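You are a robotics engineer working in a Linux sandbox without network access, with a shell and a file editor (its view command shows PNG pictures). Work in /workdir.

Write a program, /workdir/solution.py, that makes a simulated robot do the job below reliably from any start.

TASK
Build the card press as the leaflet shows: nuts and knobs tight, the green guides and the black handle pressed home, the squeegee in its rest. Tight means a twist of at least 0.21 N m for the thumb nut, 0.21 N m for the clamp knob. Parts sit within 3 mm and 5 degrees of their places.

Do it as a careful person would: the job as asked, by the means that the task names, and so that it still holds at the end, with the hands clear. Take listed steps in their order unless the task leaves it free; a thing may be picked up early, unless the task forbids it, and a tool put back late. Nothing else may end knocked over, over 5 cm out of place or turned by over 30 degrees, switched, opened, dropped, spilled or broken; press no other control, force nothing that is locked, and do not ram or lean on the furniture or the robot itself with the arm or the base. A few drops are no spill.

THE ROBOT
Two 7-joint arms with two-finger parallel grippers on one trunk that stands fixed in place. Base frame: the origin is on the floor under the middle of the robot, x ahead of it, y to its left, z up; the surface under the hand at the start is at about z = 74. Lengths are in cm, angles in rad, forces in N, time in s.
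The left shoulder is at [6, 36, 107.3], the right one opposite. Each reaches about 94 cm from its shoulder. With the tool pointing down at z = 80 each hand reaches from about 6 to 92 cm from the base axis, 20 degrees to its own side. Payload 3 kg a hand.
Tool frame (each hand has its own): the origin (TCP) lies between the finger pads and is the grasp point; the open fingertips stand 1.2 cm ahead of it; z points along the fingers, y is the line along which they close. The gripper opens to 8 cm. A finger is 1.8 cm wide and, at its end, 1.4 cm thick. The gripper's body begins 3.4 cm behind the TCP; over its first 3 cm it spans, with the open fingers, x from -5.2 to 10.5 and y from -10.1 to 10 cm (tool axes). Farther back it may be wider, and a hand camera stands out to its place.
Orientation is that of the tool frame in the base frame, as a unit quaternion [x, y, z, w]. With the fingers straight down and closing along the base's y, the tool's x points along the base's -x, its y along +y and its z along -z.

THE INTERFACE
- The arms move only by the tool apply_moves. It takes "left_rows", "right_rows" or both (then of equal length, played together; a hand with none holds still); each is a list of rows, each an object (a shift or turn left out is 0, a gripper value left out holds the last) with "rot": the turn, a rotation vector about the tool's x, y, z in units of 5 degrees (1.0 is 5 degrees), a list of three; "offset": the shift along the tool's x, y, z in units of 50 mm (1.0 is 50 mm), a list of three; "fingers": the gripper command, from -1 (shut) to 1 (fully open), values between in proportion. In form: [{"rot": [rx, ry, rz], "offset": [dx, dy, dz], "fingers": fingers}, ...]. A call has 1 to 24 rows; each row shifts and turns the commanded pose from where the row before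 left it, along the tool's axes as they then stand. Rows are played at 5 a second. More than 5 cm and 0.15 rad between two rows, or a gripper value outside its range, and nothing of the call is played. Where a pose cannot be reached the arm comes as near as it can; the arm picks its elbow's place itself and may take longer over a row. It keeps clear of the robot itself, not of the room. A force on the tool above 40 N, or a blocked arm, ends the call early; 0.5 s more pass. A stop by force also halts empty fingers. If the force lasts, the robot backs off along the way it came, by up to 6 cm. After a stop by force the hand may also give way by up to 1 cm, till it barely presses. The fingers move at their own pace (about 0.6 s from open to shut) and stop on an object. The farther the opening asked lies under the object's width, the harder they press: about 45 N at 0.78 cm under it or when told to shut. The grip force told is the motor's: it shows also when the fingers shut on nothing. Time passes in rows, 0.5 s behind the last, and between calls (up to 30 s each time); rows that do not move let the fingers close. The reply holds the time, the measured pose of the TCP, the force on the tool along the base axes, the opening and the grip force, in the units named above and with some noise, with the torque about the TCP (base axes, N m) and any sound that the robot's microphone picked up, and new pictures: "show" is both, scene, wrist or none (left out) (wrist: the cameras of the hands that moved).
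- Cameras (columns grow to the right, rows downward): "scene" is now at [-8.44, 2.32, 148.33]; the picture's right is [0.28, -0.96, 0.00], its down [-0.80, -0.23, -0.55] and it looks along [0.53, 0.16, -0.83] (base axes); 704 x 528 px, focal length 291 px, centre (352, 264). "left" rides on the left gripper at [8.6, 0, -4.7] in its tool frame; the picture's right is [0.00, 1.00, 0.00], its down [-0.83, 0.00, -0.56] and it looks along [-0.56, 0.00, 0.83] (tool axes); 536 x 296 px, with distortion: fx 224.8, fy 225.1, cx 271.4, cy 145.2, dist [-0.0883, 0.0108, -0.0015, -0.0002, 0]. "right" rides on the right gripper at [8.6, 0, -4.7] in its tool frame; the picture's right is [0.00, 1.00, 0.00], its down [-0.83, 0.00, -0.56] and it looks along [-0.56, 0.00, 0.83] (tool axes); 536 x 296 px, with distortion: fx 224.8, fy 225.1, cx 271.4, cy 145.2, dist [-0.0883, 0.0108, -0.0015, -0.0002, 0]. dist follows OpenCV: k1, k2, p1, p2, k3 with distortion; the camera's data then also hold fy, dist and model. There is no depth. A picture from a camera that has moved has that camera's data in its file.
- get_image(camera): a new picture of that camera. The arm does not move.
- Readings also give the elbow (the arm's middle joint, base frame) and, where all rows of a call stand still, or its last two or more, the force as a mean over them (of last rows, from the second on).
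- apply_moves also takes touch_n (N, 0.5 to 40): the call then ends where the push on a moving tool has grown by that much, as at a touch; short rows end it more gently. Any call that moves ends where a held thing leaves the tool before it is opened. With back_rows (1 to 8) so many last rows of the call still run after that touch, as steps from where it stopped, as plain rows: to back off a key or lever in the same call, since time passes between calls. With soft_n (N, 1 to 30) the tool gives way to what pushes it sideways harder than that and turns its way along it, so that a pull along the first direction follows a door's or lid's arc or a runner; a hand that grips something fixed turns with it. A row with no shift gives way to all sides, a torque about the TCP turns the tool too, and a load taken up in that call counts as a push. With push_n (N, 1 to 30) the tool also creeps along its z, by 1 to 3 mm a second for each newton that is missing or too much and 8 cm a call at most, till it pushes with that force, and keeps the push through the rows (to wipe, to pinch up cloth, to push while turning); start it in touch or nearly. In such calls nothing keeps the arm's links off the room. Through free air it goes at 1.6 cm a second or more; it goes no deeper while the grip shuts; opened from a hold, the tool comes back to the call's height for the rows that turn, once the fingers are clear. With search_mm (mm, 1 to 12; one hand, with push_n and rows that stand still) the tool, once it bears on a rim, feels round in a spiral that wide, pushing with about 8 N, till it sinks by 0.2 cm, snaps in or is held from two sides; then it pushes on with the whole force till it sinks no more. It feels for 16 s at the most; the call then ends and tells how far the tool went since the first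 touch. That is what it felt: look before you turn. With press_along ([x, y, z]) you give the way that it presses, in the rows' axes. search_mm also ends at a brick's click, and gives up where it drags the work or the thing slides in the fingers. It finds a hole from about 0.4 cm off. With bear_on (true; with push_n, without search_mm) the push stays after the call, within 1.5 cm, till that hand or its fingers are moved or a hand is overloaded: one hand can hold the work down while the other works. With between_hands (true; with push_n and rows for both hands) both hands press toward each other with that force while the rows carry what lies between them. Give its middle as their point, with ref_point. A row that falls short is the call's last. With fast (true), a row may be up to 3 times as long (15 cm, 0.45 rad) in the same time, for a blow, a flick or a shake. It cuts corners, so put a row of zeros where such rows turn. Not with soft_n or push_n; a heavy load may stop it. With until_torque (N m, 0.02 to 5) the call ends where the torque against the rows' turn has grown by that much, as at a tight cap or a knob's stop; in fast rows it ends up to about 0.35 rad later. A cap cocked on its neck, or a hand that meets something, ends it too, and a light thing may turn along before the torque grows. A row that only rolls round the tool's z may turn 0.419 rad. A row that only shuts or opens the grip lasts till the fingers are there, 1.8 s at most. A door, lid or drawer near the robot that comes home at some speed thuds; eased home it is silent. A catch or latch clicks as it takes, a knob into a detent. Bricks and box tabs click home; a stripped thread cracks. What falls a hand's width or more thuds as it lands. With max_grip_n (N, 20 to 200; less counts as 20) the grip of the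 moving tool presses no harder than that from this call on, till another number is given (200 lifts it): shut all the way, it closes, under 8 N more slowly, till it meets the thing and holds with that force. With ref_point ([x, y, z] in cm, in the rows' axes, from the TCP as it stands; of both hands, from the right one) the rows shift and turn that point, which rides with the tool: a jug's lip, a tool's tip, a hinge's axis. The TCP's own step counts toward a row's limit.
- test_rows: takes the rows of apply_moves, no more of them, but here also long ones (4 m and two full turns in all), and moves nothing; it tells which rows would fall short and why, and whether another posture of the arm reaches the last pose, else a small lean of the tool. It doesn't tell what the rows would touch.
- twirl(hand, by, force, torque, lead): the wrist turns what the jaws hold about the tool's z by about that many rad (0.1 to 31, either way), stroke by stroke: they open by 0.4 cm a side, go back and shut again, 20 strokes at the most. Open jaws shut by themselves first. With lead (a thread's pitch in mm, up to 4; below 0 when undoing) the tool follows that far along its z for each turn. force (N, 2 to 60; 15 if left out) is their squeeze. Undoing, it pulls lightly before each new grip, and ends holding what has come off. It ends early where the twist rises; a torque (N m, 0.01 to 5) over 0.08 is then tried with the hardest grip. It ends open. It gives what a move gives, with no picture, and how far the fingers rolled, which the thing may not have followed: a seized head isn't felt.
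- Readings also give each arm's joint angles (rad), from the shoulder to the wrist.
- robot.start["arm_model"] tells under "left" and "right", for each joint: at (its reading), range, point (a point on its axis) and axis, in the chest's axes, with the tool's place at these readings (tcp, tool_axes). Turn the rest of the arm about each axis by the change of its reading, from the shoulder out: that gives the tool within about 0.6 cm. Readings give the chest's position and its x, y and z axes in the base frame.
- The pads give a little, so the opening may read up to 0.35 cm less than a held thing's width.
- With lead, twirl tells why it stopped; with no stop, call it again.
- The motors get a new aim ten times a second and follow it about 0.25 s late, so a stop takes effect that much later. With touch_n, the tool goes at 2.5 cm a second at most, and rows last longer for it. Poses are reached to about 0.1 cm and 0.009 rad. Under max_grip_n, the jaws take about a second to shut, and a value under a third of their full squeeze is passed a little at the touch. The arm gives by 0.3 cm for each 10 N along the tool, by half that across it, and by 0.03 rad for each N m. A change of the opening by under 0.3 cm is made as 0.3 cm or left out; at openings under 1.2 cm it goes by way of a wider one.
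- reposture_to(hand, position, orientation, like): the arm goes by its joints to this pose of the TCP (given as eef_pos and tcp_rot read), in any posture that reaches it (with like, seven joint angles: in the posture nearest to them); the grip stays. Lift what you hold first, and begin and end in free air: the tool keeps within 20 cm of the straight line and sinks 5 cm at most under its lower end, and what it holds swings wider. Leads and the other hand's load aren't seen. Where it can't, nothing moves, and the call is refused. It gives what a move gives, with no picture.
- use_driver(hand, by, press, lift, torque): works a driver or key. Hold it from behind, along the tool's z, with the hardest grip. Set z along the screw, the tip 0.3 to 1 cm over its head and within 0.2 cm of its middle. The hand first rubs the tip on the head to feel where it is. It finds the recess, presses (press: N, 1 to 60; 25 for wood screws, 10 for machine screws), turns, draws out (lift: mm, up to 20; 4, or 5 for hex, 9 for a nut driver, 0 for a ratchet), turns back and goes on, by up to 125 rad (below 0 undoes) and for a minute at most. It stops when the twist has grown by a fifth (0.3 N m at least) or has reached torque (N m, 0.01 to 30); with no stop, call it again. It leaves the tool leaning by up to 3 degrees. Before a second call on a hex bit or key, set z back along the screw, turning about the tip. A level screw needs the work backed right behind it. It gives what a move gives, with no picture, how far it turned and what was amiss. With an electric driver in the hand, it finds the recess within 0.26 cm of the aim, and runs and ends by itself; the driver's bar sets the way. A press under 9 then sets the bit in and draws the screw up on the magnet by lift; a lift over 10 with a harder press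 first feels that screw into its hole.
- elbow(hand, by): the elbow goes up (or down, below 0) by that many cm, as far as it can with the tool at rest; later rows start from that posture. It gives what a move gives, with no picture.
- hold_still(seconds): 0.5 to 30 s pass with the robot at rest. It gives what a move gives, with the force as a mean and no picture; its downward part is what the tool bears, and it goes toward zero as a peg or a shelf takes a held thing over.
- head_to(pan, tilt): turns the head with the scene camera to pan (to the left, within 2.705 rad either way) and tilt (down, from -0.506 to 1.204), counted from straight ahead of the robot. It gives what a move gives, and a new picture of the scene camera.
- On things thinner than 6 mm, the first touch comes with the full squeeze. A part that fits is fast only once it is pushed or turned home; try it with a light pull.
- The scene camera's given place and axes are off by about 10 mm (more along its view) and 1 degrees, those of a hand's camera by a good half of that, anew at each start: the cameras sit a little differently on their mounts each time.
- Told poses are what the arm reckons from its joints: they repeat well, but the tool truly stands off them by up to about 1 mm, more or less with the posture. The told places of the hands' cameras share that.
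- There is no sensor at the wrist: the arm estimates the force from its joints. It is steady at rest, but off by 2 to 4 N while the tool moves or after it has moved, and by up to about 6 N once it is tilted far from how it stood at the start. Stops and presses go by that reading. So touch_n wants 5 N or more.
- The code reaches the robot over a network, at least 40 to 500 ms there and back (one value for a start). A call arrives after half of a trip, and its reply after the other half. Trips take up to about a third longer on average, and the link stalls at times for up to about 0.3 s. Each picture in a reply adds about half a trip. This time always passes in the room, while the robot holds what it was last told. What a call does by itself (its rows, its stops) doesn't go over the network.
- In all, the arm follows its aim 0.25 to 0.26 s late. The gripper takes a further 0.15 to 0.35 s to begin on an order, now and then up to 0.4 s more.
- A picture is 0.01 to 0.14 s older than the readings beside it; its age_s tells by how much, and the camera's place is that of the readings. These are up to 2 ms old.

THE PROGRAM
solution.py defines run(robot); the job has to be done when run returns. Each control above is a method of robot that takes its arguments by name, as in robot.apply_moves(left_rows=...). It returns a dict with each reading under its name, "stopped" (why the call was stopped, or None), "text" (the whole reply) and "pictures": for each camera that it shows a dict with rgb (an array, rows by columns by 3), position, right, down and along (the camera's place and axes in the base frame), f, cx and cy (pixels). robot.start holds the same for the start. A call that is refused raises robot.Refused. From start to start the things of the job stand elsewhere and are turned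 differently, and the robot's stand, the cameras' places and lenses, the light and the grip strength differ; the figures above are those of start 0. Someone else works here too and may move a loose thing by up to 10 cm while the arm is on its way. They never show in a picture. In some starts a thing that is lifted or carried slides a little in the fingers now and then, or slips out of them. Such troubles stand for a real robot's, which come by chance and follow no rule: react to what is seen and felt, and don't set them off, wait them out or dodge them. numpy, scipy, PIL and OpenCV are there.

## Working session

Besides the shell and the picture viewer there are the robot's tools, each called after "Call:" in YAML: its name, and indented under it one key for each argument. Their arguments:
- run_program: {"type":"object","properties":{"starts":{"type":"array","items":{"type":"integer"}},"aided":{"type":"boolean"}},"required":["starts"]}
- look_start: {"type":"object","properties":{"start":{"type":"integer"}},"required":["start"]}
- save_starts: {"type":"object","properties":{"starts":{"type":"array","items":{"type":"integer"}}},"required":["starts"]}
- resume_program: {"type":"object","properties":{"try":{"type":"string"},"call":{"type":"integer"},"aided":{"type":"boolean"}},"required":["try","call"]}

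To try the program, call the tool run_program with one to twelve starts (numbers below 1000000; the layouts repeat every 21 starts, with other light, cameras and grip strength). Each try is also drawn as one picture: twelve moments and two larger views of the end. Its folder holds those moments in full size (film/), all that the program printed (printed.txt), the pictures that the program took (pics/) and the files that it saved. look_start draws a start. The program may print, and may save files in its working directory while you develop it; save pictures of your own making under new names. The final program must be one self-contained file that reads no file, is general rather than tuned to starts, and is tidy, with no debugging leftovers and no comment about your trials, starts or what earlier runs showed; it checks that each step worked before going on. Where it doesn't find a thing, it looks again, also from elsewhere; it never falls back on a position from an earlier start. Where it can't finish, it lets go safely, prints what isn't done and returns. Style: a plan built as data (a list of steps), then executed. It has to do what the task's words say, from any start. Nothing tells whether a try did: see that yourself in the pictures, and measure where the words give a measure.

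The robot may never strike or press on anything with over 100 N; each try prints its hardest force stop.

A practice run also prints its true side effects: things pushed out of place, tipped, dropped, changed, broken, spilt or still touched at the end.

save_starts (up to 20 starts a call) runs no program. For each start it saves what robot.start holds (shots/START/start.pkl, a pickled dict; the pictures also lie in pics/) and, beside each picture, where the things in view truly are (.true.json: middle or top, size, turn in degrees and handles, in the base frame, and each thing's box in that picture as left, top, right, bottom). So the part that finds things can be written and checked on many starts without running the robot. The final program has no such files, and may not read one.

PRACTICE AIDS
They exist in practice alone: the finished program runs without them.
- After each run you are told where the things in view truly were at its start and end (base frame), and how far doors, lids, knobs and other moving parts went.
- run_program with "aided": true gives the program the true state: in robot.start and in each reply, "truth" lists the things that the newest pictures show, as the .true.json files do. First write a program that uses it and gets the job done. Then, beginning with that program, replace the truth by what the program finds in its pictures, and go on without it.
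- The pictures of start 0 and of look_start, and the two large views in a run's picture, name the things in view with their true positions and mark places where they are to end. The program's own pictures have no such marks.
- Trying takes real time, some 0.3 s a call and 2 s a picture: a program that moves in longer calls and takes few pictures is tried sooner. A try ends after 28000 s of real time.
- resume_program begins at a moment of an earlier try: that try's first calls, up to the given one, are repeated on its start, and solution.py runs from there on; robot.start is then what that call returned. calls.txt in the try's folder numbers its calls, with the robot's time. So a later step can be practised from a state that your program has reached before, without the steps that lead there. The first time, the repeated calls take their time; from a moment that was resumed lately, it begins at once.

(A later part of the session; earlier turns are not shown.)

```bash
cd /workdir/src && wc -l *.py build.sh && cat build.sh && cat a_geom.py
```

```text
   211 a_geom.py
    91 b_model.py
   119 b_model2.py
   157 c_view.py
    35 cal0.py
    34 cal1.py
   285 d_find.py
    40 dev_pre.py
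   252 e_arm.py
    50 explib.py
    38 f1.py
   202 f_world.py
   143 g_plan.py
    31 m1.py
    21 m2.py
    49 meas.py
    26 meas2.py
    24 meas3.py
    45 off.py
    33 p1.py
    53 t.py
    10 x_data.py
     3 build.sh
  1952 total
#!/bin/bash
# usage: build.sh [extra files]: a development build with logging
cd /workdir/src; cat a_geom.py dev_pre.py [b-k]_*.py "$@" > ../solution.py; python3 -m py_compile ../solution.py
"""Build the card press as its leaflet shows.

Lengths are in cm, angles in degrees unless said otherwise, and a pose is a 4 x 4 matrix.
Every part is a model of convex solids whose edges are fitted to the hand cameras' pictures.
"""
import itertools
from dataclasses import dataclass, field
from functools import cached_property

import cv2
import numpy as np
from scipy import ndimage
from scipy.spatial.transform import Rotation

X, Y, Z = np.eye(3)
HANDS = ("left", "right")


class Setback(Exception):
    """A step did not work this time."""


# ---------------------------------------------------------------- geometry

def unit(v):
    v = np.asarray(v, float)
    return v / (np.linalg.norm(v, axis=-1, keepdims=True) + 1e-12)


def length(v):
    return np.linalg.norm(v, axis=-1)


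def turn(vector):
    """The rotation matrix of a rotation vector."""
    return Rotation.from_rotvec(vector, degrees=True).as_matrix()


def turn_vector(rot):
    return Rotation.from_matrix(rot[..., :3, :3]).as_rotvec(degrees=True)


def angle(a, b):
    return np.degrees(np.arccos(np.clip((unit(a) * unit(b)).sum(-1), -1, 1)))


def swing(a, b):
    """The least rotation that takes direction a to direction b."""
    axis = np.cross(unit(a), unit(b))
    if length(axis) < 1e-9:
        axis = np.cross(a, [0.3, 0.5, 0.8])
    return turn(unit(axis) * angle(a, b))


def heading(v):
    return np.degrees(np.arctan2(v[..., 1], v[..., 0]))


def wrap(degrees):
    return (degrees + 180) % 360 - 180


def pose(at=(0, 0, 0), rot=np.eye(3)):
    matrix = np.eye(4)
    matrix[:3, :3], matrix[:3, 3] = rot[:3, :3], at
    return matrix


def inverse(matrix):
    return np.linalg.inv(matrix)


def carry(matrix, points):
    return np.asarray(points, float) @ matrix[:3, :3].T + matrix[:3, 3]


def shifted(poses, by):
    moved = np.array(poses)
    moved[..., :3, 3] += by
    return moved


def nudged(matrix, step):
    """The pose shifted and turned along its own axes; step holds cm, then degrees."""
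    return matrix @ pose(step[:3], turn(step[3:]))


def difference(a, b):
    """The step that nudges pose a to pose b."""
    between = inverse(a) @ b
    return np.r_[between[:3, 3], turn_vector(between)]


class Solid:
    """A convex body through a stack of rings, each with the same number of corners."""

    def __init__(self, rings):
        self.rings = rings = np.array(rings, float)
        self.corners = rings.reshape(-1, 3)
        self.centre = self.corners.mean(0)
        self.radius = length(self.corners - self.centre).max()
        onward = np.roll(rings, -1, 1)
        sides = unit(np.cross(onward[1:] - rings[:-1], rings[1:] - onward[:-1]))
        self.sides = sides * np.sign((sides * (rings[1:] - self.centre)).sum(-1))[..., None]
        ends = rings[[0, -1]]
        caps = unit(np.cross(ends[:, 1] - ends[:, 0], ends[:, 2] - ends[:, 0]))
        self.caps = caps * np.sign((caps * (ends[:, 0] - self.centre)).sum(-1))[:, None]
        self.normals = np.vstack([self.sides.reshape(-1, 3), self.caps])
        self.offsets = (self.normals * np.vstack([rings[1:].reshape(-1, 3), ends[:, 0]])).sum(1)

    def moved(self, matrix):
        return Solid(carry(matrix, self.rings))

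    def gap(self, points):
        """How far the points lie outside at least; below zero inside."""
        return (points @ self.normals.T - self.offsets).max(-1)

    def hides(self, points, eye, grow=-0.02):
        """Which of the points the body hides from the eye."""
        start = points @ self.normals.T - self.offsets - grow
        rate = (eye - points) @ self.normals.T
        rate = np.where(abs(rate) < 1e-9, 1e-9, rate)
        share = -start / rate
        enter = np.where(rate < 0, share, 0).max(1, initial=0)
        leave = np.where(rate > 0, share, 1).min(1, initial=1)
        return enter < leave

    def edges(self):
        """For every edge: its two ends and the normals of its two faces."""
        rings, count = self.rings, self.rings.shape[1]
        faces = np.concatenate([np.tile(self.caps[0], (1, count, 1)), self.sides,
                                np.tile(self.caps[1], (1, count, 1))])
        around = np.stack([rings, np.roll(rings, -1, 1), faces[:-1], faces[1:]], 2)
        along = np.stack([rings[:-1], rings[1:], self.sides, np.roll(self.sides, 1, 1)], 2)
        return np.vstack([around.reshape(-1, 4, 3), along.reshape(-1, 4, 3)])

    def skin(self, spacing):
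        """Points spread over the surface."""
        def between(a, b):
            return np.linspace(a, b, 2 + int(length(a - b).max() / spacing))
        rings = np.concatenate(between(self.rings, np.roll(self.rings, -1, 1))[:-1], 1)
        stack = [rings[0] * 0 + rings[0].mean(0), *rings, rings[-1] * 0 + rings[-1].mean(0)]
        points = np.vstack([self.corners] + [between(a, b).reshape(-1, 3)
                                             for a, b in zip(stack, stack[1:])])
        return points[np.unique(np.round(points / spacing * 1.3), axis=0, return_index=True)[1]]


def oblong(xs, ys, z):
    return [[xs[0], ys[0], z], [xs[1], ys[0], z], [xs[1], ys[1], z], [xs[0], ys[1], z]]


def box(xs, ys, zs):
    return Solid([oblong(xs, ys, z) for z in zs])


def circle(radius, z, sides=24):
    around = np.arange(sides) * 2 * np.pi / sides
    return np.stack([radius * np.cos(around), radius * np.sin(around), np.full(sides, z)], 1)


def lathed(profile, at=(0, 0, 0), axis=Z, sides=24):
    """A round body from (height, radius) pairs."""
    return Solid(carry(pose(at, swing(Z, axis)), [circle(r, z, sides) for z, r in profile]))


def outline(points, normal=Z):
    """A closed line on a face, in the form of edges."""
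    points = np.asarray(points, float)
    normals = np.tile(normal, (len(points), 1))
    return np.stack([points, np.roll(points, -1, 0), normals, normals], 1)


def rim(at, radius, normal=Z):
    return outline(circle(radius, 0, 16) + at, normal)


class Shape:
    """Solids and the lines on their faces, with points along all edges.
    stress(x, y, z) gives more weight to small details that tell which way round the shape lies."""

    def __init__(self, solids, marks=(), spacing=0.27, stress=lambda x, y, z: 0):
        self.solids = solids
        self.corners = np.vstack([solid.corners for solid in solids])
        self.radius = length(self.corners).max()
        groups = [solid.edges() for solid in solids] + list(marks)
        edges = np.vstack(groups)
        owner = np.repeat(np.arange(len(groups)), [len(group) for group in groups])
        span = edges[:, 1] - edges[:, 0]
        counts = 1 + (length(span) / spacing).astype(int)
        index = np.repeat(np.arange(len(edges)), counts)
        share = np.concatenate([(np.arange(n) + 0.5) / n for n in counts])
        points = edges[index, 0] + span[index] * share[:, None]
        free = np.ones(len(points), bool)
        for number, solid in enumerate(solids):
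            free &= (solid.gap(points) > 0.01) | (owner[index] == number)
        free |= owner[index] >= len(solids)
        index = index[free]
        self.points, self.tangents = points[free], unit(span[index])
        self.faces = edges[index, 2:]
        self.weights = length(span[index]) / counts[index] / spacing * (1 + stress(*self.points.T))
        self.marked = owner[index] >= len(solids)
        self.sharp = self.marked | (angle(self.faces[:, 0], self.faces[:, 1]) > 60)

    def seen_from(self, eye):
        """The edge points that show from the eye, and which of them lie on a contour."""
        facing = (self.faces * unit(eye - self.points)[:, None]).sum(-1)
        contour = (facing[:, 0] > 0) != (facing[:, 1] > 0)
        index = np.flatnonzero(contour | self.sharp & (facing.min(1) > 0.12))
        for solid in self.solids:
            index = index[~solid.hides(self.points[index], eye)]
        return index, contour[index]
```

```bash
cd /workdir/src && cat b_model.py b_model2.py
```

```text
# ---------------------------------------------------------------- the kit
# The base's frame lies in the middle of its top, with x toward the hinge.

TABLE_HEIGHT = 74.0
MAT_TOP, TABLE_TOP = -2.02, -2.9
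SIDES = (-1, 1)
GUIDE_HOLES = np.array([[-5.5, 9.8, 0], [-9.7, 5.5, 0], [-9.7, -5.5, 0], [-5.5, -9.8, 0]])


def pin(at, radius, top):
    return lathed([(0, radius), (top - at[2] - 0.14, radius), (top - at[2], radius - 0.1)], at)


BASE = Shape([box((-14.5, 14.5), (-13.5, 13.5), (-1.8, 0)),
              box((-13.4, -11.6), (-5.6, 5.6), (0, 1.3))]
             + [pin([x, 10.5 * side, 0], 0.39, top)
                for x, top in ((8.4, 3.15), (12.6, 4.4)) for side in SIDES],
             [rim(hole, 0.44) for hole in GUIDE_HOLES]
             + [outline(oblong((-12.93, -12.07), (-5.13, 5.13), 1.3))], spacing=0.6)
TABLE = box((-19.5, 70), (-85, 85), (TABLE_TOP - 3, TABLE_TOP))
MAT = box((-16.5, 16.5), (-43, 43), (TABLE_TOP, MAT_TOP))
RACK = box((-13.9, -11.1), (-39.8, -18.2), (MAT_TOP, MAT_TOP + 1.45))
HOLDER = [box((x, x + 0.47), (23.4, 34.6), (MAT_TOP, MAT_TOP + 1.3)) for x in (-14.4, -13.07)]
LEAFLET = Solid([[[0, y, 0], [15.2, y, 26.2], [15.2, y, 0]] for y in (-21.2, 21.2)])

BLOCK = Shape([box((-3.2, 3.2), (-1.2, 1.2), (-0.97, -0.1)),
               box((-3.2, -0.55), (-1.2, 1.2), (-0.1, 0.97)),
               box((0.55, 3.2), (-1.2, 1.2), (-0.1, 0.97))],
              [rim([2.1 * end, 0, 0.97 * face], 0.45, Z * face) for end in SIDES for face in SIDES],
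              stress=lambda x, y, z: 2 * (abs(x) < 0.6))
COVER = Shape([box((-3.2, 3.2), (-1.2, 1.2), (-0.44, 0.44))],
              [rim([2.1 * end, 0, 0.44 * face], 0.45, Z * face) for end in SIDES for face in SIDES])
BAR = Shape([box((-8, 8), (-2, 2), (-0.44, 0.44))],
            [rim([5.5 * end, 0, 0.44 * face], 0.36, Z * face) for end in SIDES for face in SIDES])
NUT = Shape([lathed([(-0.5, 1.38), (0.5, 1.38)]), lathed([(-1, 0.8), (-0.5, 0.8)])],
            [rim(0.5 * Z, 0.41), rim(-Z, 0.41, -Z)])
KNOB = Shape([lathed([(-0.6, 1.4), (0.6, 1.4)], sides=7), lathed([(-1.2, 0.7), (-0.6, 0.7)])],
             [rim(0.6 * Z, 0.31), rim(-1.2 * Z, 0.31, -Z)])
GUIDE = Shape([lathed([(-0.2, 1.29), (0.2, 1.29)]), lathed([(0.2, 0.69), (1.4, 0.69), (2, 0.48)]),
               lathed([(-1.3, 0.29), (-1.15, 0.38), (-0.2, 0.38)])], spacing=0.2)
HANDLE = Shape([lathed([(-0.6, 1.08), (-0.45, 1.2), (0.45, 1.2), (0.6, 1.08)]),
                lathed([(-2, 0.86), (-0.6, 0.86)])], spacing=0.2)
BEAM = Shape([box((-2, 2), (-9.1, 9.1), (-0.8, 1)), box((-4.2, -2), (-9.1, 9.1), (-1, -0.6))]
             + [lathed([(0, 0.45), (2.55, 0.45)], [1.3, 9.1 * side, 0.5], Y * side) for side in SIDES]
             + [pin([-1.3, 5.5 * side, 1], 0.3, 3.4) for side in SIDES], spacing=0.4)
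SCREEN = Shape([box((-8, 8), (7, 9), (-0.8, 0.8)), box((-8, 8), (-9, -7), (-0.8, 0.8)),
                box((6, 8), (-7, 7), (-0.8, 0.8)), box((-8, -6), (-7, 7), (-0.8, 0.8)),
                box((-6.1, 6.1), (-7.1, 7.1), (-0.8, -0.75)), pin([-7, 0, 0.8], 0.39, 1.95)],
               spacing=0.45, stress=lambda x, y, z: 12 * (z > 0.85))
SQUEEGEE = Shape([Solid([oblong((-w, w), (-4.95, 4.95), z) for z, w in ((-2, 0.76), (1.95, 0.76))]),
                  box((-0.3, 0.3), (-4.95, 4.95), (-3.5, -2))], spacing=0.35)


# ---------------------------------------------------------------- the hand, in the tool's frame

PAD = 0.3 * Z
DOWN = np.diag([-1.0, 1.0, -1.0])
PALM = [Solid([oblong((-2, 2), (-10.2, 10.2), -3.4), oblong((-3.1, 3.1), (-10.4, 10.4), -11)]),
        box((-5.3, -2), (-2.1, 2.1), (-8.2, -4.2)),
        Solid([[[7.2, y, -5.9], [9.1, y, -4.5], [11.3, y, -7], [9.5, y, -8.4]] for y in (-1.7, 1.7)]),
        Solid([[[2, y, -8.5], [8, y, -6.5], [8, y, -8], [2, y, -10.2]] for y in (-0.6, 0.6)]),
        box((-3.8, 3.8), (-10, 10), (-15.5, -11)),
        lathed([(-30, 4.7), (-11, 4.7)], sides=12)]


def finger_solids(width, grow=0.0):
    solids = []
    for side in SIDES:
        def ring(x, inner, outer, z):
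            ys = (side * (width / 2 + inner - grow), side * (width / 2 + outer + grow))
            return oblong((-x - grow, x + grow), ys, z)
        solids += [Solid([ring(0.9, 0, 1.4, 1.2 + grow), ring(0.9, 0, 1.5, -0.6 - grow)]),
                   Solid([ring(0.9, 0.9, 1.5, -0.6), ring(1, 1.5, 2.6, -2.3)]),
                   Solid([ring(1.05, 0.8, 2.6, -2.2 + grow), ring(1.05, 0.8, 2.7, -3.4)])]
    return solids


PALM_POINTS = np.vstack([solid.skin(spacing) for solid, spacing in zip(PALM, (1.5, 1, 1, 2, 3, 3))])
FINGER_POINTS = np.vstack([solid.skin(0.55) for solid in finger_solids(0.002)])


def finger_points(width):
    """Points on both fingers, for one opening or for an array of them."""
    return FINGER_POINTS + np.multiply.outer(np.asarray(width) / 2, np.sign(FINGER_POINTS) * Y)


def tool_turn(yaw, pitch=0.0):
    """The tool pointing down, leaned about its closing line and then turned about the vertical."""
    return turn(Z * yaw) @ turn(Y * pitch) @ DOWN


# ---------------------------------------------------------------- the parts

ANY_PITCH, SOME_PITCH = range(-180, 180, 10), range(-50, 51, 10)


@dataclass
class Hold:
    """A family of grasps: at these points of a part, closing along these lines, with the point so far
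    ahead of the TCP, and with the tool pitched about the closing line."""
    points: list
    lines: list
    width: float
    depths: tuple
    pitches: range
    cost: float = 0


@dataclass(eq=False)
class Kind:
    """A sort of part. painted: the solids that have its colour; fold: how many turns about z look alike;
    lies: its directions that may point up when it lies loose; twins: turns after which it looks nearly
    the same; axial: it is put in with the first of its holds, along its axis; slack: how far off its
    lie it may be let go."""
    name: str
    shape: Shape
    colour: str
    painted: list
    fold: int
    lies: list
    holds: list
    twins: list = ()
    two_sided: bool = False
    axial: bool = False
    slack: float = 0

    def __post_init__(self):
        shape = self.shape
        self.vivid = self.colour in ("blue", "red", "yellow", "green")
        self.painted = [shape.solids[k] for k in self.painted]
        self.painted_corners = np.vstack([solid.corners for solid in self.painted])
        self.paint = np.vstack([0.2 * solid.centre + 0.8 * solid.skin(shape.radius / 6) for solid in self.painted])
        self.skin = np.vstack([solid.skin(max(0.4, shape.radius / 12)) for solid in shape.solids])
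        self.middle = (shape.corners.min(0) + shape.corners.max(0)) / 2
        self.twins = [pose(self.middle, turn(twin)) @ pose(-self.middle) for twin in self.twins]
        self.symmetries = np.array([pose(rot=turn(Z * spin * 360 / self.fold) @ turn(X * 180 * flip))
                                    for spin in range(self.fold) for flip in range(1 + self.two_sided)])
        self.rests = [self.resting(up) for up in self.lies]
        self.ups = np.vstack([self.symmetries[:, :3, :3] @ up for up in self.lies])
        spiral = np.arange(300) + 0.5
        leans = turn(np.outer(137.5 * spiral, Z)) @ turn(np.outer(np.degrees(np.arccos(1 - spiral / 150)), Y))
        self.turns = (leans[:, None] @ turn(np.outer(np.arange(0, 360 / self.fold - 7, 15), Z))).reshape(-1, 3, 3)
        self.grasps, self.widths, self.costs, self.fitting = map(np.array, zip(*self.list_grasps()))

    def resting(self, up):
        """The part on a floor at height zero, with this direction of it up."""
        return pose(-Z * (self.shape.corners @ unit(up)).min(), swing(up, Z))

    def list_grasps(self):
        """For each grasp: the tool in the part's frame, its width and cost, and if it can put the part in."""
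        for hold in self.holds:
            fingers = finger_points(hold.width + 0.1)
            for point, line, depth, pitch in itertools.product(hold.points, hold.lines, hold.depths, hold.pitches):
                rot = (swing(Y, line) if line[2] else turn(Z * (heading(line) - 90))) @ tool_turn(0, pitch)
                tool = pose(point - depth * rot[:, 2], rot)
                skin, tips = carry(inverse(tool), self.skin), carry(tool, fingers)
                if (self.shape.radius < 3 or all(solid.gap(skin).min() > 0.3 for solid in PALM[:3])) \
                        and all(solid.gap(tips).min() > 0.02 for solid in self.shape.solids):
                    yield (tool, hold.width, hold.cost + 3 * abs(depth - hold.depths[0]),
                           not self.axial or hold is self.holds[0])

    def tools(self, at):
        """The tool poses of all grasps of the part at this pose, by grasp and by symmetry."""
        if self.fold > 12 and abs(at[2, 2]) < 0.999:
            at = at @ pose(rot=turn(Z * heading(at[2, :3])))
        return at @ self.symmetries @ self.grasps[:, None]


def leaning(degrees):
    return turn(Y * degrees) @ Z


MIDDLE = [(0, 0, 0)]
KINDS = {kind.name: kind for kind in (
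    Kind("screen", SCREEN, "teal", [4], 1, [Z],
         [Hold([(x, y, 0) for x in (-1, 1) for y in (-8, 8)], [Y, -Y], 2, (0.65, 0.95), SOME_PITCH),
          Hold([(7, 0, 0), (-7, -2.5, 0), (-7, 2.5, 0)], [X, -X], 2, (0.65, 0.95), SOME_PITCH, 1)],
         twins=[180 * Z]),
    Kind("beam", BEAM, "black", [0, 1], 1, [Z],
         [Hold([(0, 0, 0.3)], [X, -X], 4, (0.55, 0.85), SOME_PITCH)], twins=[180 * Z]),
    Kind("bar", BAR, "pale", [0], 2, [Z],
         [Hold(MIDDLE, [Y], 4, (0.9, 1.1), SOME_PITCH),
          Hold([(-3, 0, 0), (3, 0, 0)], [Y], 4, (0.9, 1.1), SOME_PITCH, 4)], two_sided=True),
    Kind("squeegee", SQUEEGEE, "wood", [0], 2, [Z, X],
         [Hold([(0, 0, 1)], [X], 1.52, (0.3,), SOME_PITCH),
          Hold([(0, -3, 1), (0, 3, 1)], [X], 1.52, (0.3,), SOME_PITCH, 2)]),
    Kind("block", BLOCK, "blue", [0, 1, 2], 2, [Z, Y, -Z],
         [Hold(MIDDLE, [Y], 2.4, (0.5, 0.85), ANY_PITCH), Hold(MIDDLE, [X], 6.4, (0.5, 0.85), ANY_PITCH, 1),
          Hold([(-1.9, 0, 0), (1.9, 0, 0)], [Y, Z, -Z], 2.4, (0.85,), range(-180, 180, 15), 3)],
         twins=[180 * X, 90 * X, -90 * X], slack=14),
    Kind("nut", NUT, "yellow", [0, 1], 24, [Z, X, -Z],
         [Hold(MIDDLE, [Y], 2.76, (0.55, 0.8), [0]),
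          Hold([(0, 0, 0), (0, 0, -0.45)], [Y], 2.76, (0.5, 0.85), ANY_PITCH, 1)],
         twins=[180 * X], axial=True, slack=14),
    Kind("knob", KNOB, "red", [0, 1], 7, [Z, X, -Z],
         [Hold([(0.07, 0, 0)], [X, -X], 2.66, (0.45, 0.8), [0]),
          Hold([(0.07, 0, 0), (0.07, 0, -0.4)], [X, -X], 2.66, (0.5, 0.85), ANY_PITCH, 1),
          Hold([(-0.2, 0, 0), (-0.2, 0, -0.4)], [Y, -Y], 2.73, (0.5, 0.85), ANY_PITCH, 1.5)],
         twins=[180 * X], axial=True, slack=14),
    Kind("guide", GUIDE, "green", [0, 1, 2], 24, [leaning(48), leaning(114)],
         [Hold([(0, 0, 1.2)], [Y], 1.38, (0.35,), [0]), Hold(MIDDLE, [Y], 2.58, (0.5, 0.75), ANY_PITCH, 1)],
         axial=True),
    Kind("cover", COVER, "pale", [0], 2, [Z, Y],
         [Hold(MIDDLE, [Y], 2.4, (0.9, 1.1), SOME_PITCH), Hold(MIDDLE, [X], 6.4, (0.9, 1.1, 1.4), ANY_PITCH, 1),
          Hold([(-2, 0, 0), (2, 0, 0)], [Y], 2.4, (0.9, 1.1), SOME_PITCH, 3)], two_sided=True, slack=40),
    Kind("handle", HANDLE, "black", [0, 1], 24, [Z, leaning(78), -Z],
         [Hold(MIDDLE, [Y], 2.4, (0.3,), [0]), Hold(MIDDLE, [Y], 2.4, (0.4, 0.8), ANY_PITCH, 1)],
         twins=[180 * X], axial=True, slack=10))}
```

```bash
cd /workdir/src && cat c_view.py d_find.py
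```

```text
# ---------------------------------------------------------------- pictures

def camera_pose(picture):
    axes = np.stack([picture[name] for name in ("right", "down", "along")], 1)
    return pose(picture["position"], Rotation.from_matrix(axes).as_matrix())


class View:
    """A picture with the pose of its camera, and the solids of the hand that took it."""

    def __init__(self, picture, correction=np.eye(4), hand_solids=(), white=None):
        self.told = camera_pose(picture)
        self.pose = self.told @ correction
        self.hand_solids = list(hand_solids)
        self.focal = np.array([picture["f"], picture.get("fy", picture["f"])])
        self.middle = np.array([picture["cx"], picture["cy"]])
        self.dist = np.array(picture.get("dist", np.zeros(5)), float)
        self.rgb = cv2.GaussianBlur(np.asarray(picture["rgb"], np.float32), (0, 0), 0.6)
        self.size = np.array(self.rgb.shape[1::-1])
        self.white = white
        self.labels = {}

    @property
    def eye(self):
        return self.pose[:3, 3]

    def project(self, points):
        local = (points - self.eye) @ self.pose[:3, :3]
        flat = np.clip(local[..., :2] / np.maximum(local[..., 2:], 0.05), -3, 3)
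        x, y = flat[..., 0], flat[..., 1]
        k1, k2, p1, p2 = self.dist[:4]
        square = x * x + y * y
        gain = 1 + k1 * square + k2 * square ** 2
        bent = np.stack([x * gain + 2 * p1 * x * y + p2 * (square + 2 * x * x),
                         y * gain + 2 * p2 * x * y + p1 * (square + 2 * y * y)], -1)
        return bent * self.focal + self.middle

    def rays(self, pixels):
        flat = (np.reshape(pixels, (-1, 1, 2)) - self.middle) / self.focal
        flat = cv2.undistortPoints(flat, np.eye(3), self.dist)[:, 0]
        return unit(np.c_[flat, np.ones(len(flat))] @ self.pose[:3, :3].T)

    def at_height(self, pixels, z):
        rays = self.rays(pixels)
        return self.eye + rays * (z - self.eye[2]) / np.minimum(rays[:, 2:], -0.01)

    def shows(self, points, others=()):
        """Which points are in the picture and hidden neither by the hand nor by other solids."""
        pixels = self.project(points)
        shown = ((pixels > 2) & (pixels < self.size - 3)).all(1)
        if shown.any():
            middle = points[shown].mean(0)
            spread, sight = length(points[shown] - middle).max(), self.eye - middle
            for solid in [*self.hand_solids, *others]:
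                along = np.clip((solid.centre - middle) @ sight / (sight @ sight), 0, 1)
                if length(middle + along * sight - solid.centre) < solid.radius + spread:
                    shown[shown] = ~solid.hides(points[shown], self.eye)
        return shown

    def sample(self, pixels, image=None, method=cv2.INTER_CUBIC):
        return cv2.remap(self.rgb if image is None else image, np.asarray(pixels, np.float32), None,
                         method, borderMode=cv2.BORDER_REPLICATE)

    def patches(self, colour):
        """The numbered patches of a colour."""
        if colour not in self.labels:
            mask = (colour_map(colour, self.rgb / self.white) > 0.5).astype(np.uint8)
            self.labels[colour] = cv2.connectedComponents(cv2.medianBlur(mask, 3))[1]
        return self.labels[colour]

    @cached_property
    def feathered(self):
        """The picture times a weight that fades at its rim and at the fingers, and that weight."""
        free = np.pad(np.ones(self.size[::-1] - 2, np.uint8), 1)
        for solid in self.hand_solids:
            cv2.fillConvexPoly(free, cv2.convexHull(self.project(solid.corners).astype(np.int32)), 0)
        weight = np.clip((cv2.distanceTransform(free, cv2.DIST_L2, 3) - 3) / 25, 0, 1)[..., None] ** 2
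        return np.dstack([self.rgb / self.white * weight, weight]).astype(np.float32)


class Trace:
    """The edge points of a shape in one view, each matched to the nearest clear edge there."""

    def __init__(self, view, shape, at, reach, others=()):
        self.view = view
        index, contour = shape.seen_from(carry(inverse(at), view.eye))
        shown = view.shows(carry(at, shape.points[index]), others)
        self.share = shape.weights[index[shown]].sum() / (shape.weights[index].sum() + 1e-9)
        self.index, self.contour = index[shown], contour[shown]
        self.points = shape.points[self.index]
        pixels = view.project(carry(at, self.points))
        run = view.project(carry(at, self.points + 0.01 * shape.tangents[self.index])) - pixels
        self.normals = unit(run)[:, ::-1] * [1, -1]
        self.extent = shape.weights[self.index] * np.minimum(length(run) / 0.12, 1)
        self.targets, self.weights, self.support = pixels, self.extent, self.extent
        if len(pixels):
            self.match(pixels, unit(run), reach)

    def match(self, pixels, tangents, reach):
        steps = np.arange(-reach - 1, reach + 1.01, 0.5)
        line = pixels[:, None] + steps[:, None] * self.normals[:, None]
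        before, after = (self.view.sample(line + side * tangents[:, None]) for side in (-0.6, 0.6))
        colours = (before + after) / 2
        across = length(colours[:, 2:] - colours[:, :-2])
        along = length(after - before)[:, 1:-1] / 1.2
        steps = steps[1:-1]
        contrast = across / (3 + 0.05 * colours[:, 1:-1].mean(-1))
        clear = contrast ** 2 / (1 + contrast ** 2) * (across / (np.hypot(across, along) + 1e-6)) ** 6
        peaks = np.zeros(across.shape, bool)
        peaks[:, 1:-1] = (across[:, 1:-1] >= across[:, :-2]) & (across[:, 1:-1] > across[:, 2:])
        merit = peaks * clear * contrast ** 0.3 * np.exp(-(steps / reach) ** 2)
        rows, best = np.arange(len(pixels)), np.clip(merit.argmax(1), 1, len(steps) - 2)
        low, top, high = (across[rows, best + k] for k in (-1, 0, 1))
        found = steps[best] + np.clip(0.25 * (high - low) / (2 * top - low - high + 1e-6), -0.3, 0.3)
        self.targets = pixels + found[:, None] * self.normals
        self.weights = self.extent * (peaks * clear)[rows, best]
        self.support = self.weights * np.exp(-(found / 1.1) ** 2)

    def misses(self, at):
        """How many pixels each point lies off its edge, with the shape at this pose."""
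        return ((self.view.project(carry(at, self.points)) - self.targets) * self.normals).sum(1)


def robust_step(misses, weights, scale, pull, spread):
    """The step that best cancels misses(step); a prior of that spread draws it toward pull."""
    count = len(pull)
    now = misses(np.zeros(count))
    slope = np.stack([(misses(0.01 * axis) - now) / 0.01 for axis in np.eye(count)], 1)
    prior, step = 1 / np.square(spread), np.zeros(count)
    for width in (2 * scale, scale, scale):
        weighted = slope.T * weights / (1 + ((now + slope @ step) / width) ** 2) ** 2
        step = np.linalg.solve(weighted @ slope + np.diag(prior), prior * pull - weighted @ now)
    return step


def fit(shape, start, views, reaches=(5, 4, 3, 2, 1.5), spread=(2, 20), others=()):
    """The pose near the start at which the shape's edges meet those in the views."""
    at, spread = start, np.repeat(spread, 6 // len(spread))
    for reach in reaches if views else ():
        traces = [Trace(view, shape, at, reach, others) for view in views]

        def misses(step):
            moved = nudged(at, step)
            return np.concatenate([trace.misses(moved) for trace in traces])
        weights = np.concatenate([trace.weights for trace in traces])
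        at = nudged(at, robust_step(misses, weights, 0.6 * reach, difference(at, start), spread))
    return at


def edge_score(shape, at, views, others=()):
    """The share of the shape's visible edges that the views bear out."""
    traces = [Trace(view, shape, at, 1.5, others) for view in views]
    if max((trace.share for trace in traces), default=0) < 0.1:
        return 0.0
    return sum(t.support.sum() for t in traces) / (sum(t.extent.sum() for t in traces) + 1)


# ---------------------------------------------------------------- finding things in pictures

def ramp(value, zero, one):
    return np.clip((value - zero) / (one - zero), 0, 1)


def colour_map(name, rgb):
    """How well each pixel fits the named colour, from 0 to 1; rgb is in shares of the base's white."""
    logs = np.log(np.maximum(rgb, 0) + 0.02)
    red, blue, light = logs[..., 0] - logs[..., 1], logs[..., 2] - logs[..., 1], rgb[..., 1]
    grey = [(red + blue, -0.08, 0), (blue, -0.08, -0.02), (blue, 0.3, 0.2), (red, 0.15, 0.08)]
    rules = {"blue": [(blue, 0.2, 0.5)],
             "red": [(red + 0.6 * blue, 0.25, 0.55)],
             "yellow": [(blue, -0.4, -0.7), (red, -0.15, 0), (red + 0.25 * blue, 0.25, 0.15)],
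             "green": [(red, -0.2, -0.45), (blue, -0.18, -0.32)],
             "teal": [(red, -0.2, -0.3), (blue, -0.25, -0.15), (blue, 0.15, 0.05)],
             "wood": [(red + 0.45 * blue, 0.02, 0.05), (blue, -0.03, -0.1)],
             "pale": grey + [(light, 0.3, 0.45)],
             "black": grey + [(light, 0.7, 0.5)]}[name]
    return np.min([ramp(*rule) for rule in rules], 0)


def level_points(xs, ys, z):
    return np.stack([*np.meshgrid(xs, ys, indexing="ij"), np.full((len(xs), len(ys)), z)], -1)


def peaks(image, count, apart):
    """The rows and columns of the highest local peaks."""
    spots = np.argwhere((image >= cv2.dilate(image, np.ones((apart, apart), np.uint8))) & (image > 0))
    return spots[np.argsort(-image[tuple(spots.T)])[:count]]


def best_match(image, xs, ys, z, half, pattern, yaws):
    """How well and where on a level picture a pattern fits best; pattern(x, y) is its brightness."""
    cell = xs[1] - xs[0]
    rows, columns = (round(side / cell) for side in half)
    grid = level_points(np.arange(-rows, rows + 1), np.arange(-columns, columns + 1), 0) * cell
    best = -1, None
    for yaw in yaws:
        template = pattern(*np.moveaxis(grid @ turn(Z * yaw), -1, 0)[:2]).astype(np.float32)
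        _, match, _, (column, row) = cv2.minMaxLoc(cv2.matchTemplate(image, template, cv2.TM_CCOEFF_NORMED))
        if match > best[0]:
            best = match, pose([xs[row + rows], ys[column + columns], z], turn(Z * yaw))
    return best


class Overview:
    """Views of the table, blended into pictures from straight above for any height."""

    CELL = 0.2

    def __init__(self, views, low, high):
        self.views = views
        self.xs, self.ys = (np.arange(low[k], high[k], self.CELL) for k in (0, 1))
        self.levels = {}

    def level(self, z):
        z = round(z * 2) / 2
        if z not in self.levels:
            size = len(self.ys), len(self.xs)
            points = cv2.resize(level_points(self.xs, self.ys, z), (size[0] // 3, size[1] // 3))
            total = np.zeros((*size[::-1], 4), np.float32)
            for view in self.views:
                near = (1 + (length(points[..., :2] - view.eye[:2]) / 12) ** 2) ** -5
                pixels = cv2.resize(view.project(points).astype(np.float32), size)
                total += view.sample(pixels, view.feathered, cv2.INTER_LINEAR) \
                    * cv2.resize(near.astype(np.float32), size)[..., None]
            self.levels[z] = total[..., :3] / (total[..., 3:] + 1e-12)
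        return self.levels[z]

    def spot(self, row, column, z):
        return np.array([self.xs[row], self.ys[column], z])

    def colour_spots(self, kind, z, free, count):
        """The middles of the largest patches of a part's colour."""
        shade = colour_map(kind.colour, self.level(z)) * free(level_points(self.xs, self.ys, z))
        shade = cv2.morphologyEx(shade.astype(np.float32), cv2.MORPH_OPEN, np.ones((3, 3)))
        shade = cv2.GaussianBlur(shade, (0, 0), 0.55 * kind.shape.radius / self.CELL)
        return [self.spot(*peak, z) for peak in peaks(shade - 0.04, count, 11)]

    def outline_guesses(self, kind, floor, free, count):
        """Poses on a floor of this height at which the part's outline and colour fit best."""
        guesses = []
        for rest in kind.rests:
            heights = kind.painted_corners @ rest[2, :3] + rest[2, 3]
            picture = self.level(floor + heights.max())
            slopes = [cv2.Sobel(picture, cv2.CV_32F, 1 - k, k) / (0.15 + 0.25 * picture) for k in (1, 0)]
            field = np.dstack([(slopes[0] ** 2 - slopes[1] ** 2).sum(2), 2 * (slopes[0] * slopes[1]).sum(2)])
            field = cv2.GaussianBlur(field / (1 + length(field)[..., None]), (0, 0), 0.6)
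            field = np.dstack([field, colour_map(kind.colour, picture)])
            step = min(12, 40 / kind.shape.radius)
            yaws = np.arange(0, 360 / (kind.fold if abs(rest[2, 2]) > 0.99 else 1), step)
            poses = [pose(rot=turn(Z * yaw)) @ rest for yaw in yaws]
            margin = int(kind.shape.radius / self.CELL) + 6
            field = np.pad(field, ((margin, margin), (margin, margin), (0, 0)))
            matches = np.array([cv2.matchTemplate(field, self.stencil(kind, at, margin), cv2.TM_CCORR) for at in poses])
            best = matches.max(0) * free(level_points(self.xs, self.ys, floor + heights.max()))
            guesses += [(best[row, column], shifted(poses[matches[:, row, column].argmax()], self.spot(row, column, floor)))
                        for row, column in peaks(best, count, 11)]
        guesses.sort(key=lambda guess: -guess[0])
        return [at for _, at in guesses[:count + 2]]

    def stencil(self, kind, at, margin):
        """What the part looks like from above: the directions of its edges, and where its colour is."""
        shape, stencil = kind.shape, np.zeros((2 * margin + 1, 2 * margin + 1, 3), np.float32)

        def cells(points):
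            return np.rint(carry(at, points)[:, :2] / self.CELL + margin).astype(np.int32)
        index, _ = shape.seen_from(carry(inverse(at), 500 * Z))
        tangents = shape.tangents[index] @ at[:2, :3].T
        weights = shape.weights[index] * length(tangents)
        double = 2 * np.radians(heading(tangents) + 90)
        np.add.at(stencil, tuple(cells(shape.points[index]).T),
                  np.c_[np.cos(double), np.sin(double), 0 * double] * (weights / weights.sum())[:, None])
        inside = np.zeros(stencil.shape[:2], np.uint8)
        for solid in kind.painted:
            cv2.fillConvexPoly(inside, cv2.convexHull(cells(solid.corners)[:, ::-1].copy()), 1)
        around = cv2.dilate(inside, np.ones((9, 9), np.uint8)) - cv2.dilate(inside, np.ones((3, 3), np.uint8))
        stencil[..., 2] = inside / inside.sum() - 0.7 * around / around.sum()
        return stencil


def tangent_planes(kind, spot, view, others):
    """Planes through the eye that touch the patch of a part's colour at the spot: normals and offsets."""
    middle = view.project(spot)
    reach = 1.35 * kind.shape.radius * view.focal[0] / abs((spot - view.eye) @ view.pose[:3, 2])
    labels = view.patches(kind.colour)
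    pixels = np.argwhere(labels)[:, ::-1]
    pixels = pixels[length(pixels - middle) < reach]
    owners = labels[pixels[:, 1], pixels[:, 0]]
    central = owners[length(pixels - middle) < 0.6 * reach]
    if len(central) < 15:
        return []
    pixels = pixels[owners == np.bincount(central).argmax()]
    ways = circle(1, 0, 20)[:, :2]
    touch = pixels[(pixels @ ways.T).argmax(0)] + 0.3 * ways
    normals = unit(np.cross(view.rays(touch), view.rays(touch + ways[:, ::-1] * [1, -1])))
    beyond = view.eye + view.rays(touch + 2 * ways) * (length(spot - view.eye) - 1)
    return np.c_[normals, normals @ view.eye][view.shows(beyond, others)]


def hull_guesses(kind, spot, views, others):
    """Poses at which the part's hull touches the rim of its patch of colour in every view."""
    planes = np.array([plane for view in views for plane in tangent_planes(kind, spot, view, others)])
    if len(planes) < 12:
        return []
    normals = planes[:, :3]
    gaps = planes[:, 3] - normals @ spot - ((normals @ kind.turns) @ kind.shape.corners.T).max(-1)
    weights = np.ones(gaps.shape)
    for _ in range(4):
        weighted = normals.T * weights[:, None]
        shifts = np.linalg.solve(weighted @ normals + 0.02 * np.eye(3), weighted @ gaps[..., None])[..., 0]
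        weights = 1 / (1 + ((gaps - shifts @ normals.T) / 0.12) ** 2)
    cost, guesses = -np.log(weights).mean(1), []
    for _ in range(4):
        best = cost.argmin()
        guesses.append(pose(spot + shifts[best], kind.turns[best]))
        cost[angle(kind.turns[:, :, 2], kind.turns[best, :, 2]) < 50] = np.inf
    return guesses


def colour_score(kind, at, views, others=()):
    """The share of the part's visible painted surface that has its colour."""
    points = carry(at, kind.paint)
    shades = [colour_map(kind.colour, view.sample(view.project(points)[None])[0] / view.white)[view.shows(points, others)]
              for view in views]
    return sum(map(np.sum, shades)) / (sum(map(len, shades)) + 1)


def rating(kind, at, views, others=()):
    """How well the views bear out a part at this pose, from 0 to 1."""
    return edge_score(kind.shape, at, views, others) * ramp(colour_score(kind, at, views, others), 0, 0.65)


@dataclass(eq=False)
class Part:
    kind: Kind
    pose: np.ndarray = None
    last_seen: np.ndarray = None
    seated: bool = False

    def solids(self):
        return [solid.moved(self.pose) for solid in self.kind.shape.solids]


class Scene:
    """Where the fixtures and the parts are. A part that is held, or not found yet, has no pose."""

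    def __init__(self):
        self.parts = []

    def set_fixtures(self, base, leaflet):
        self.base, self.leaflet = base, leaflet
        self.table = base[2, 3] + TABLE_TOP
        self.floors = [TABLE.moved(base), MAT.moved(base)]
        self.fixtures = [solid.moved(base) for solid in (RACK, *HOLDER, *BASE.solids)] + [LEAFLET.moved(leaflet)]
        self.ground = HeightMap(self.floors + self.fixtures)
        self.mapped = [], self.ground

    def part_solids(self, without=None):
        return [solid for part in self.parts if part is not without and part.pose is not None
                for solid in part.solids()]

    def solids(self, without=None):
        return self.fixtures + self.part_solids(without)

    def heights(self, without=None):
        state = [part.pose.tobytes() for part in self.parts if part is not without and part.pose is not None]
        if state != self.mapped[0]:
            self.mapped = state, HeightMap(self.part_solids(without), self.ground)
        return self.mapped[1]

    def overview(self, views):
        return Overview(views, self.base[:2, 3] + [-22, -62], self.base[:2, 3] + [40, 60])

    def find_leaflet(self, overview):
        """The leaflet stands behind the base; its white lower edge shows on the wood."""
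        pale = colour_map("pale", overview.level(self.table))
        pale[overview.xs < self.base[0, 3] + 15.5] = 0
        match, rough = best_match(pale, overview.xs, overview.ys, self.table, (5, 25),
                                  lambda x, y: (abs(y) < 21.2) * (x > 0) * np.where(x < 1.5, 1, 0.6), range(-20, 21))
        dbg('leaflet', match, P(inverse(self.base) @ rough))
        if match > 0.4:
            self.set_fixtures(self.base, fit(Shape([LEAFLET], spacing=1), rough, overview.views, (6, 4, 3, 2),
                                             (1, 1, 1e-3, 1e-3, 1e-3, 3), self.fixtures[:-1]))

    def plausibility(self, kind, at, others):
        """1 for a pose at which the part rests on something; less where it floats or sinks in."""
        skin = carry(at, kind.skin)
        near = [solid for solid in others if length(solid.centre - at[:3, 3]) < solid.radius + kind.shape.radius]
        gaps = [solid.gap(skin).min() for solid in self.floors + near]
        sunk = min(gaps[:2] if kind.vivid else gaps)
        return 0.5 + 0.5 * ramp(max(min(gaps), -sunk), 0.55, 0.2)

    def settled(self, kind, at):
        """The nearest pose in which the part would rest on level ground."""
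        ups = kind.ups @ at[:3, :3].T
        at = pose(at[:3, 3], swing(ups[ups[:, 2].argmax()], Z) @ at[:3, :3])
        gap = self.ground.headroom(at[None], kind.skin, 0)[0]
        return shifted(at, -Z * gap * (abs(gap) < 0.8))

    def best_fit(self, kind, guesses, views, others):
        """The rating and the pose that fit best, from the guesses and what looks like the best of them."""
        fits = []

        def attempt(guess, reaches=(4, 3, 2, 1.5)):
            at = fit(kind.shape, guess, views, reaches, others=others)
            usual = kind.vivid or at[2, 2] > 0.7 or kind.two_sided and at[2, 2] < -0.7
            score = rating(kind, at, views, others) * self.plausibility(kind, at, others)
            fits.append((score * (1 if usual else 0.8), at))
            dbg_alt(*fits[-1])
            fits.sort(key=lambda entry: -entry[0])
        for guess in guesses:
            attempt(guess)
        if not fits or fits[0][0] < 0.08:
            return 0, None
        for twin in [fits[0][1] @ twin for twin in kind.twins]:
            attempt(twin)
        attempt(self.settled(kind, fits[0][1]))
        attempt(self.settled(kind, fits[0][1]), (10, 7, 5, 3, 2, 1.5))
        return fits[0]

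    def search(self, kind, overview, floors, count):
        """Ratings and poses of the likeliest new parts of a kind that lie on floors of these heights."""
        heights, others, found = self.heights(), self.solids(), []

        def nearest(spot):
            views = [view for view in overview.views if view.shows(spot[None])[0]]
            return sorted(views, key=lambda view: length(view.eye - spot))[:5]
        for floor in floors:
            if kind.vivid:
                for spot in overview.colour_spots(kind, floor + 1, lambda spots: self.fixtures[-1].gap(spots) > 0, count + 5):
                    views = nearest(spot)
                    found.append(self.best_fit(kind, hull_guesses(kind, spot, views, others), views, others))
            else:
                for guess in overview.outline_guesses(kind, floor, lambda tops: heights.height(tops) < tops[..., 2] + 0.5, count + 2):
                    found.append(self.best_fit(kind, [guess], nearest(guess[:3, 3]), others))
        kept = [(None, part.pose) for part in self.parts if part.kind is kind and part.pose is not None]
        known = len(kept)
        for score, at in sorted(found, key=lambda entry: -entry[0]):
            if score > 0 and all(length((at - other)[:3, 3]) > max(1.8, kind.shape.radius / 2) for _, other in kept):
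                kept.append((score, at))
        return kept[known:]
```

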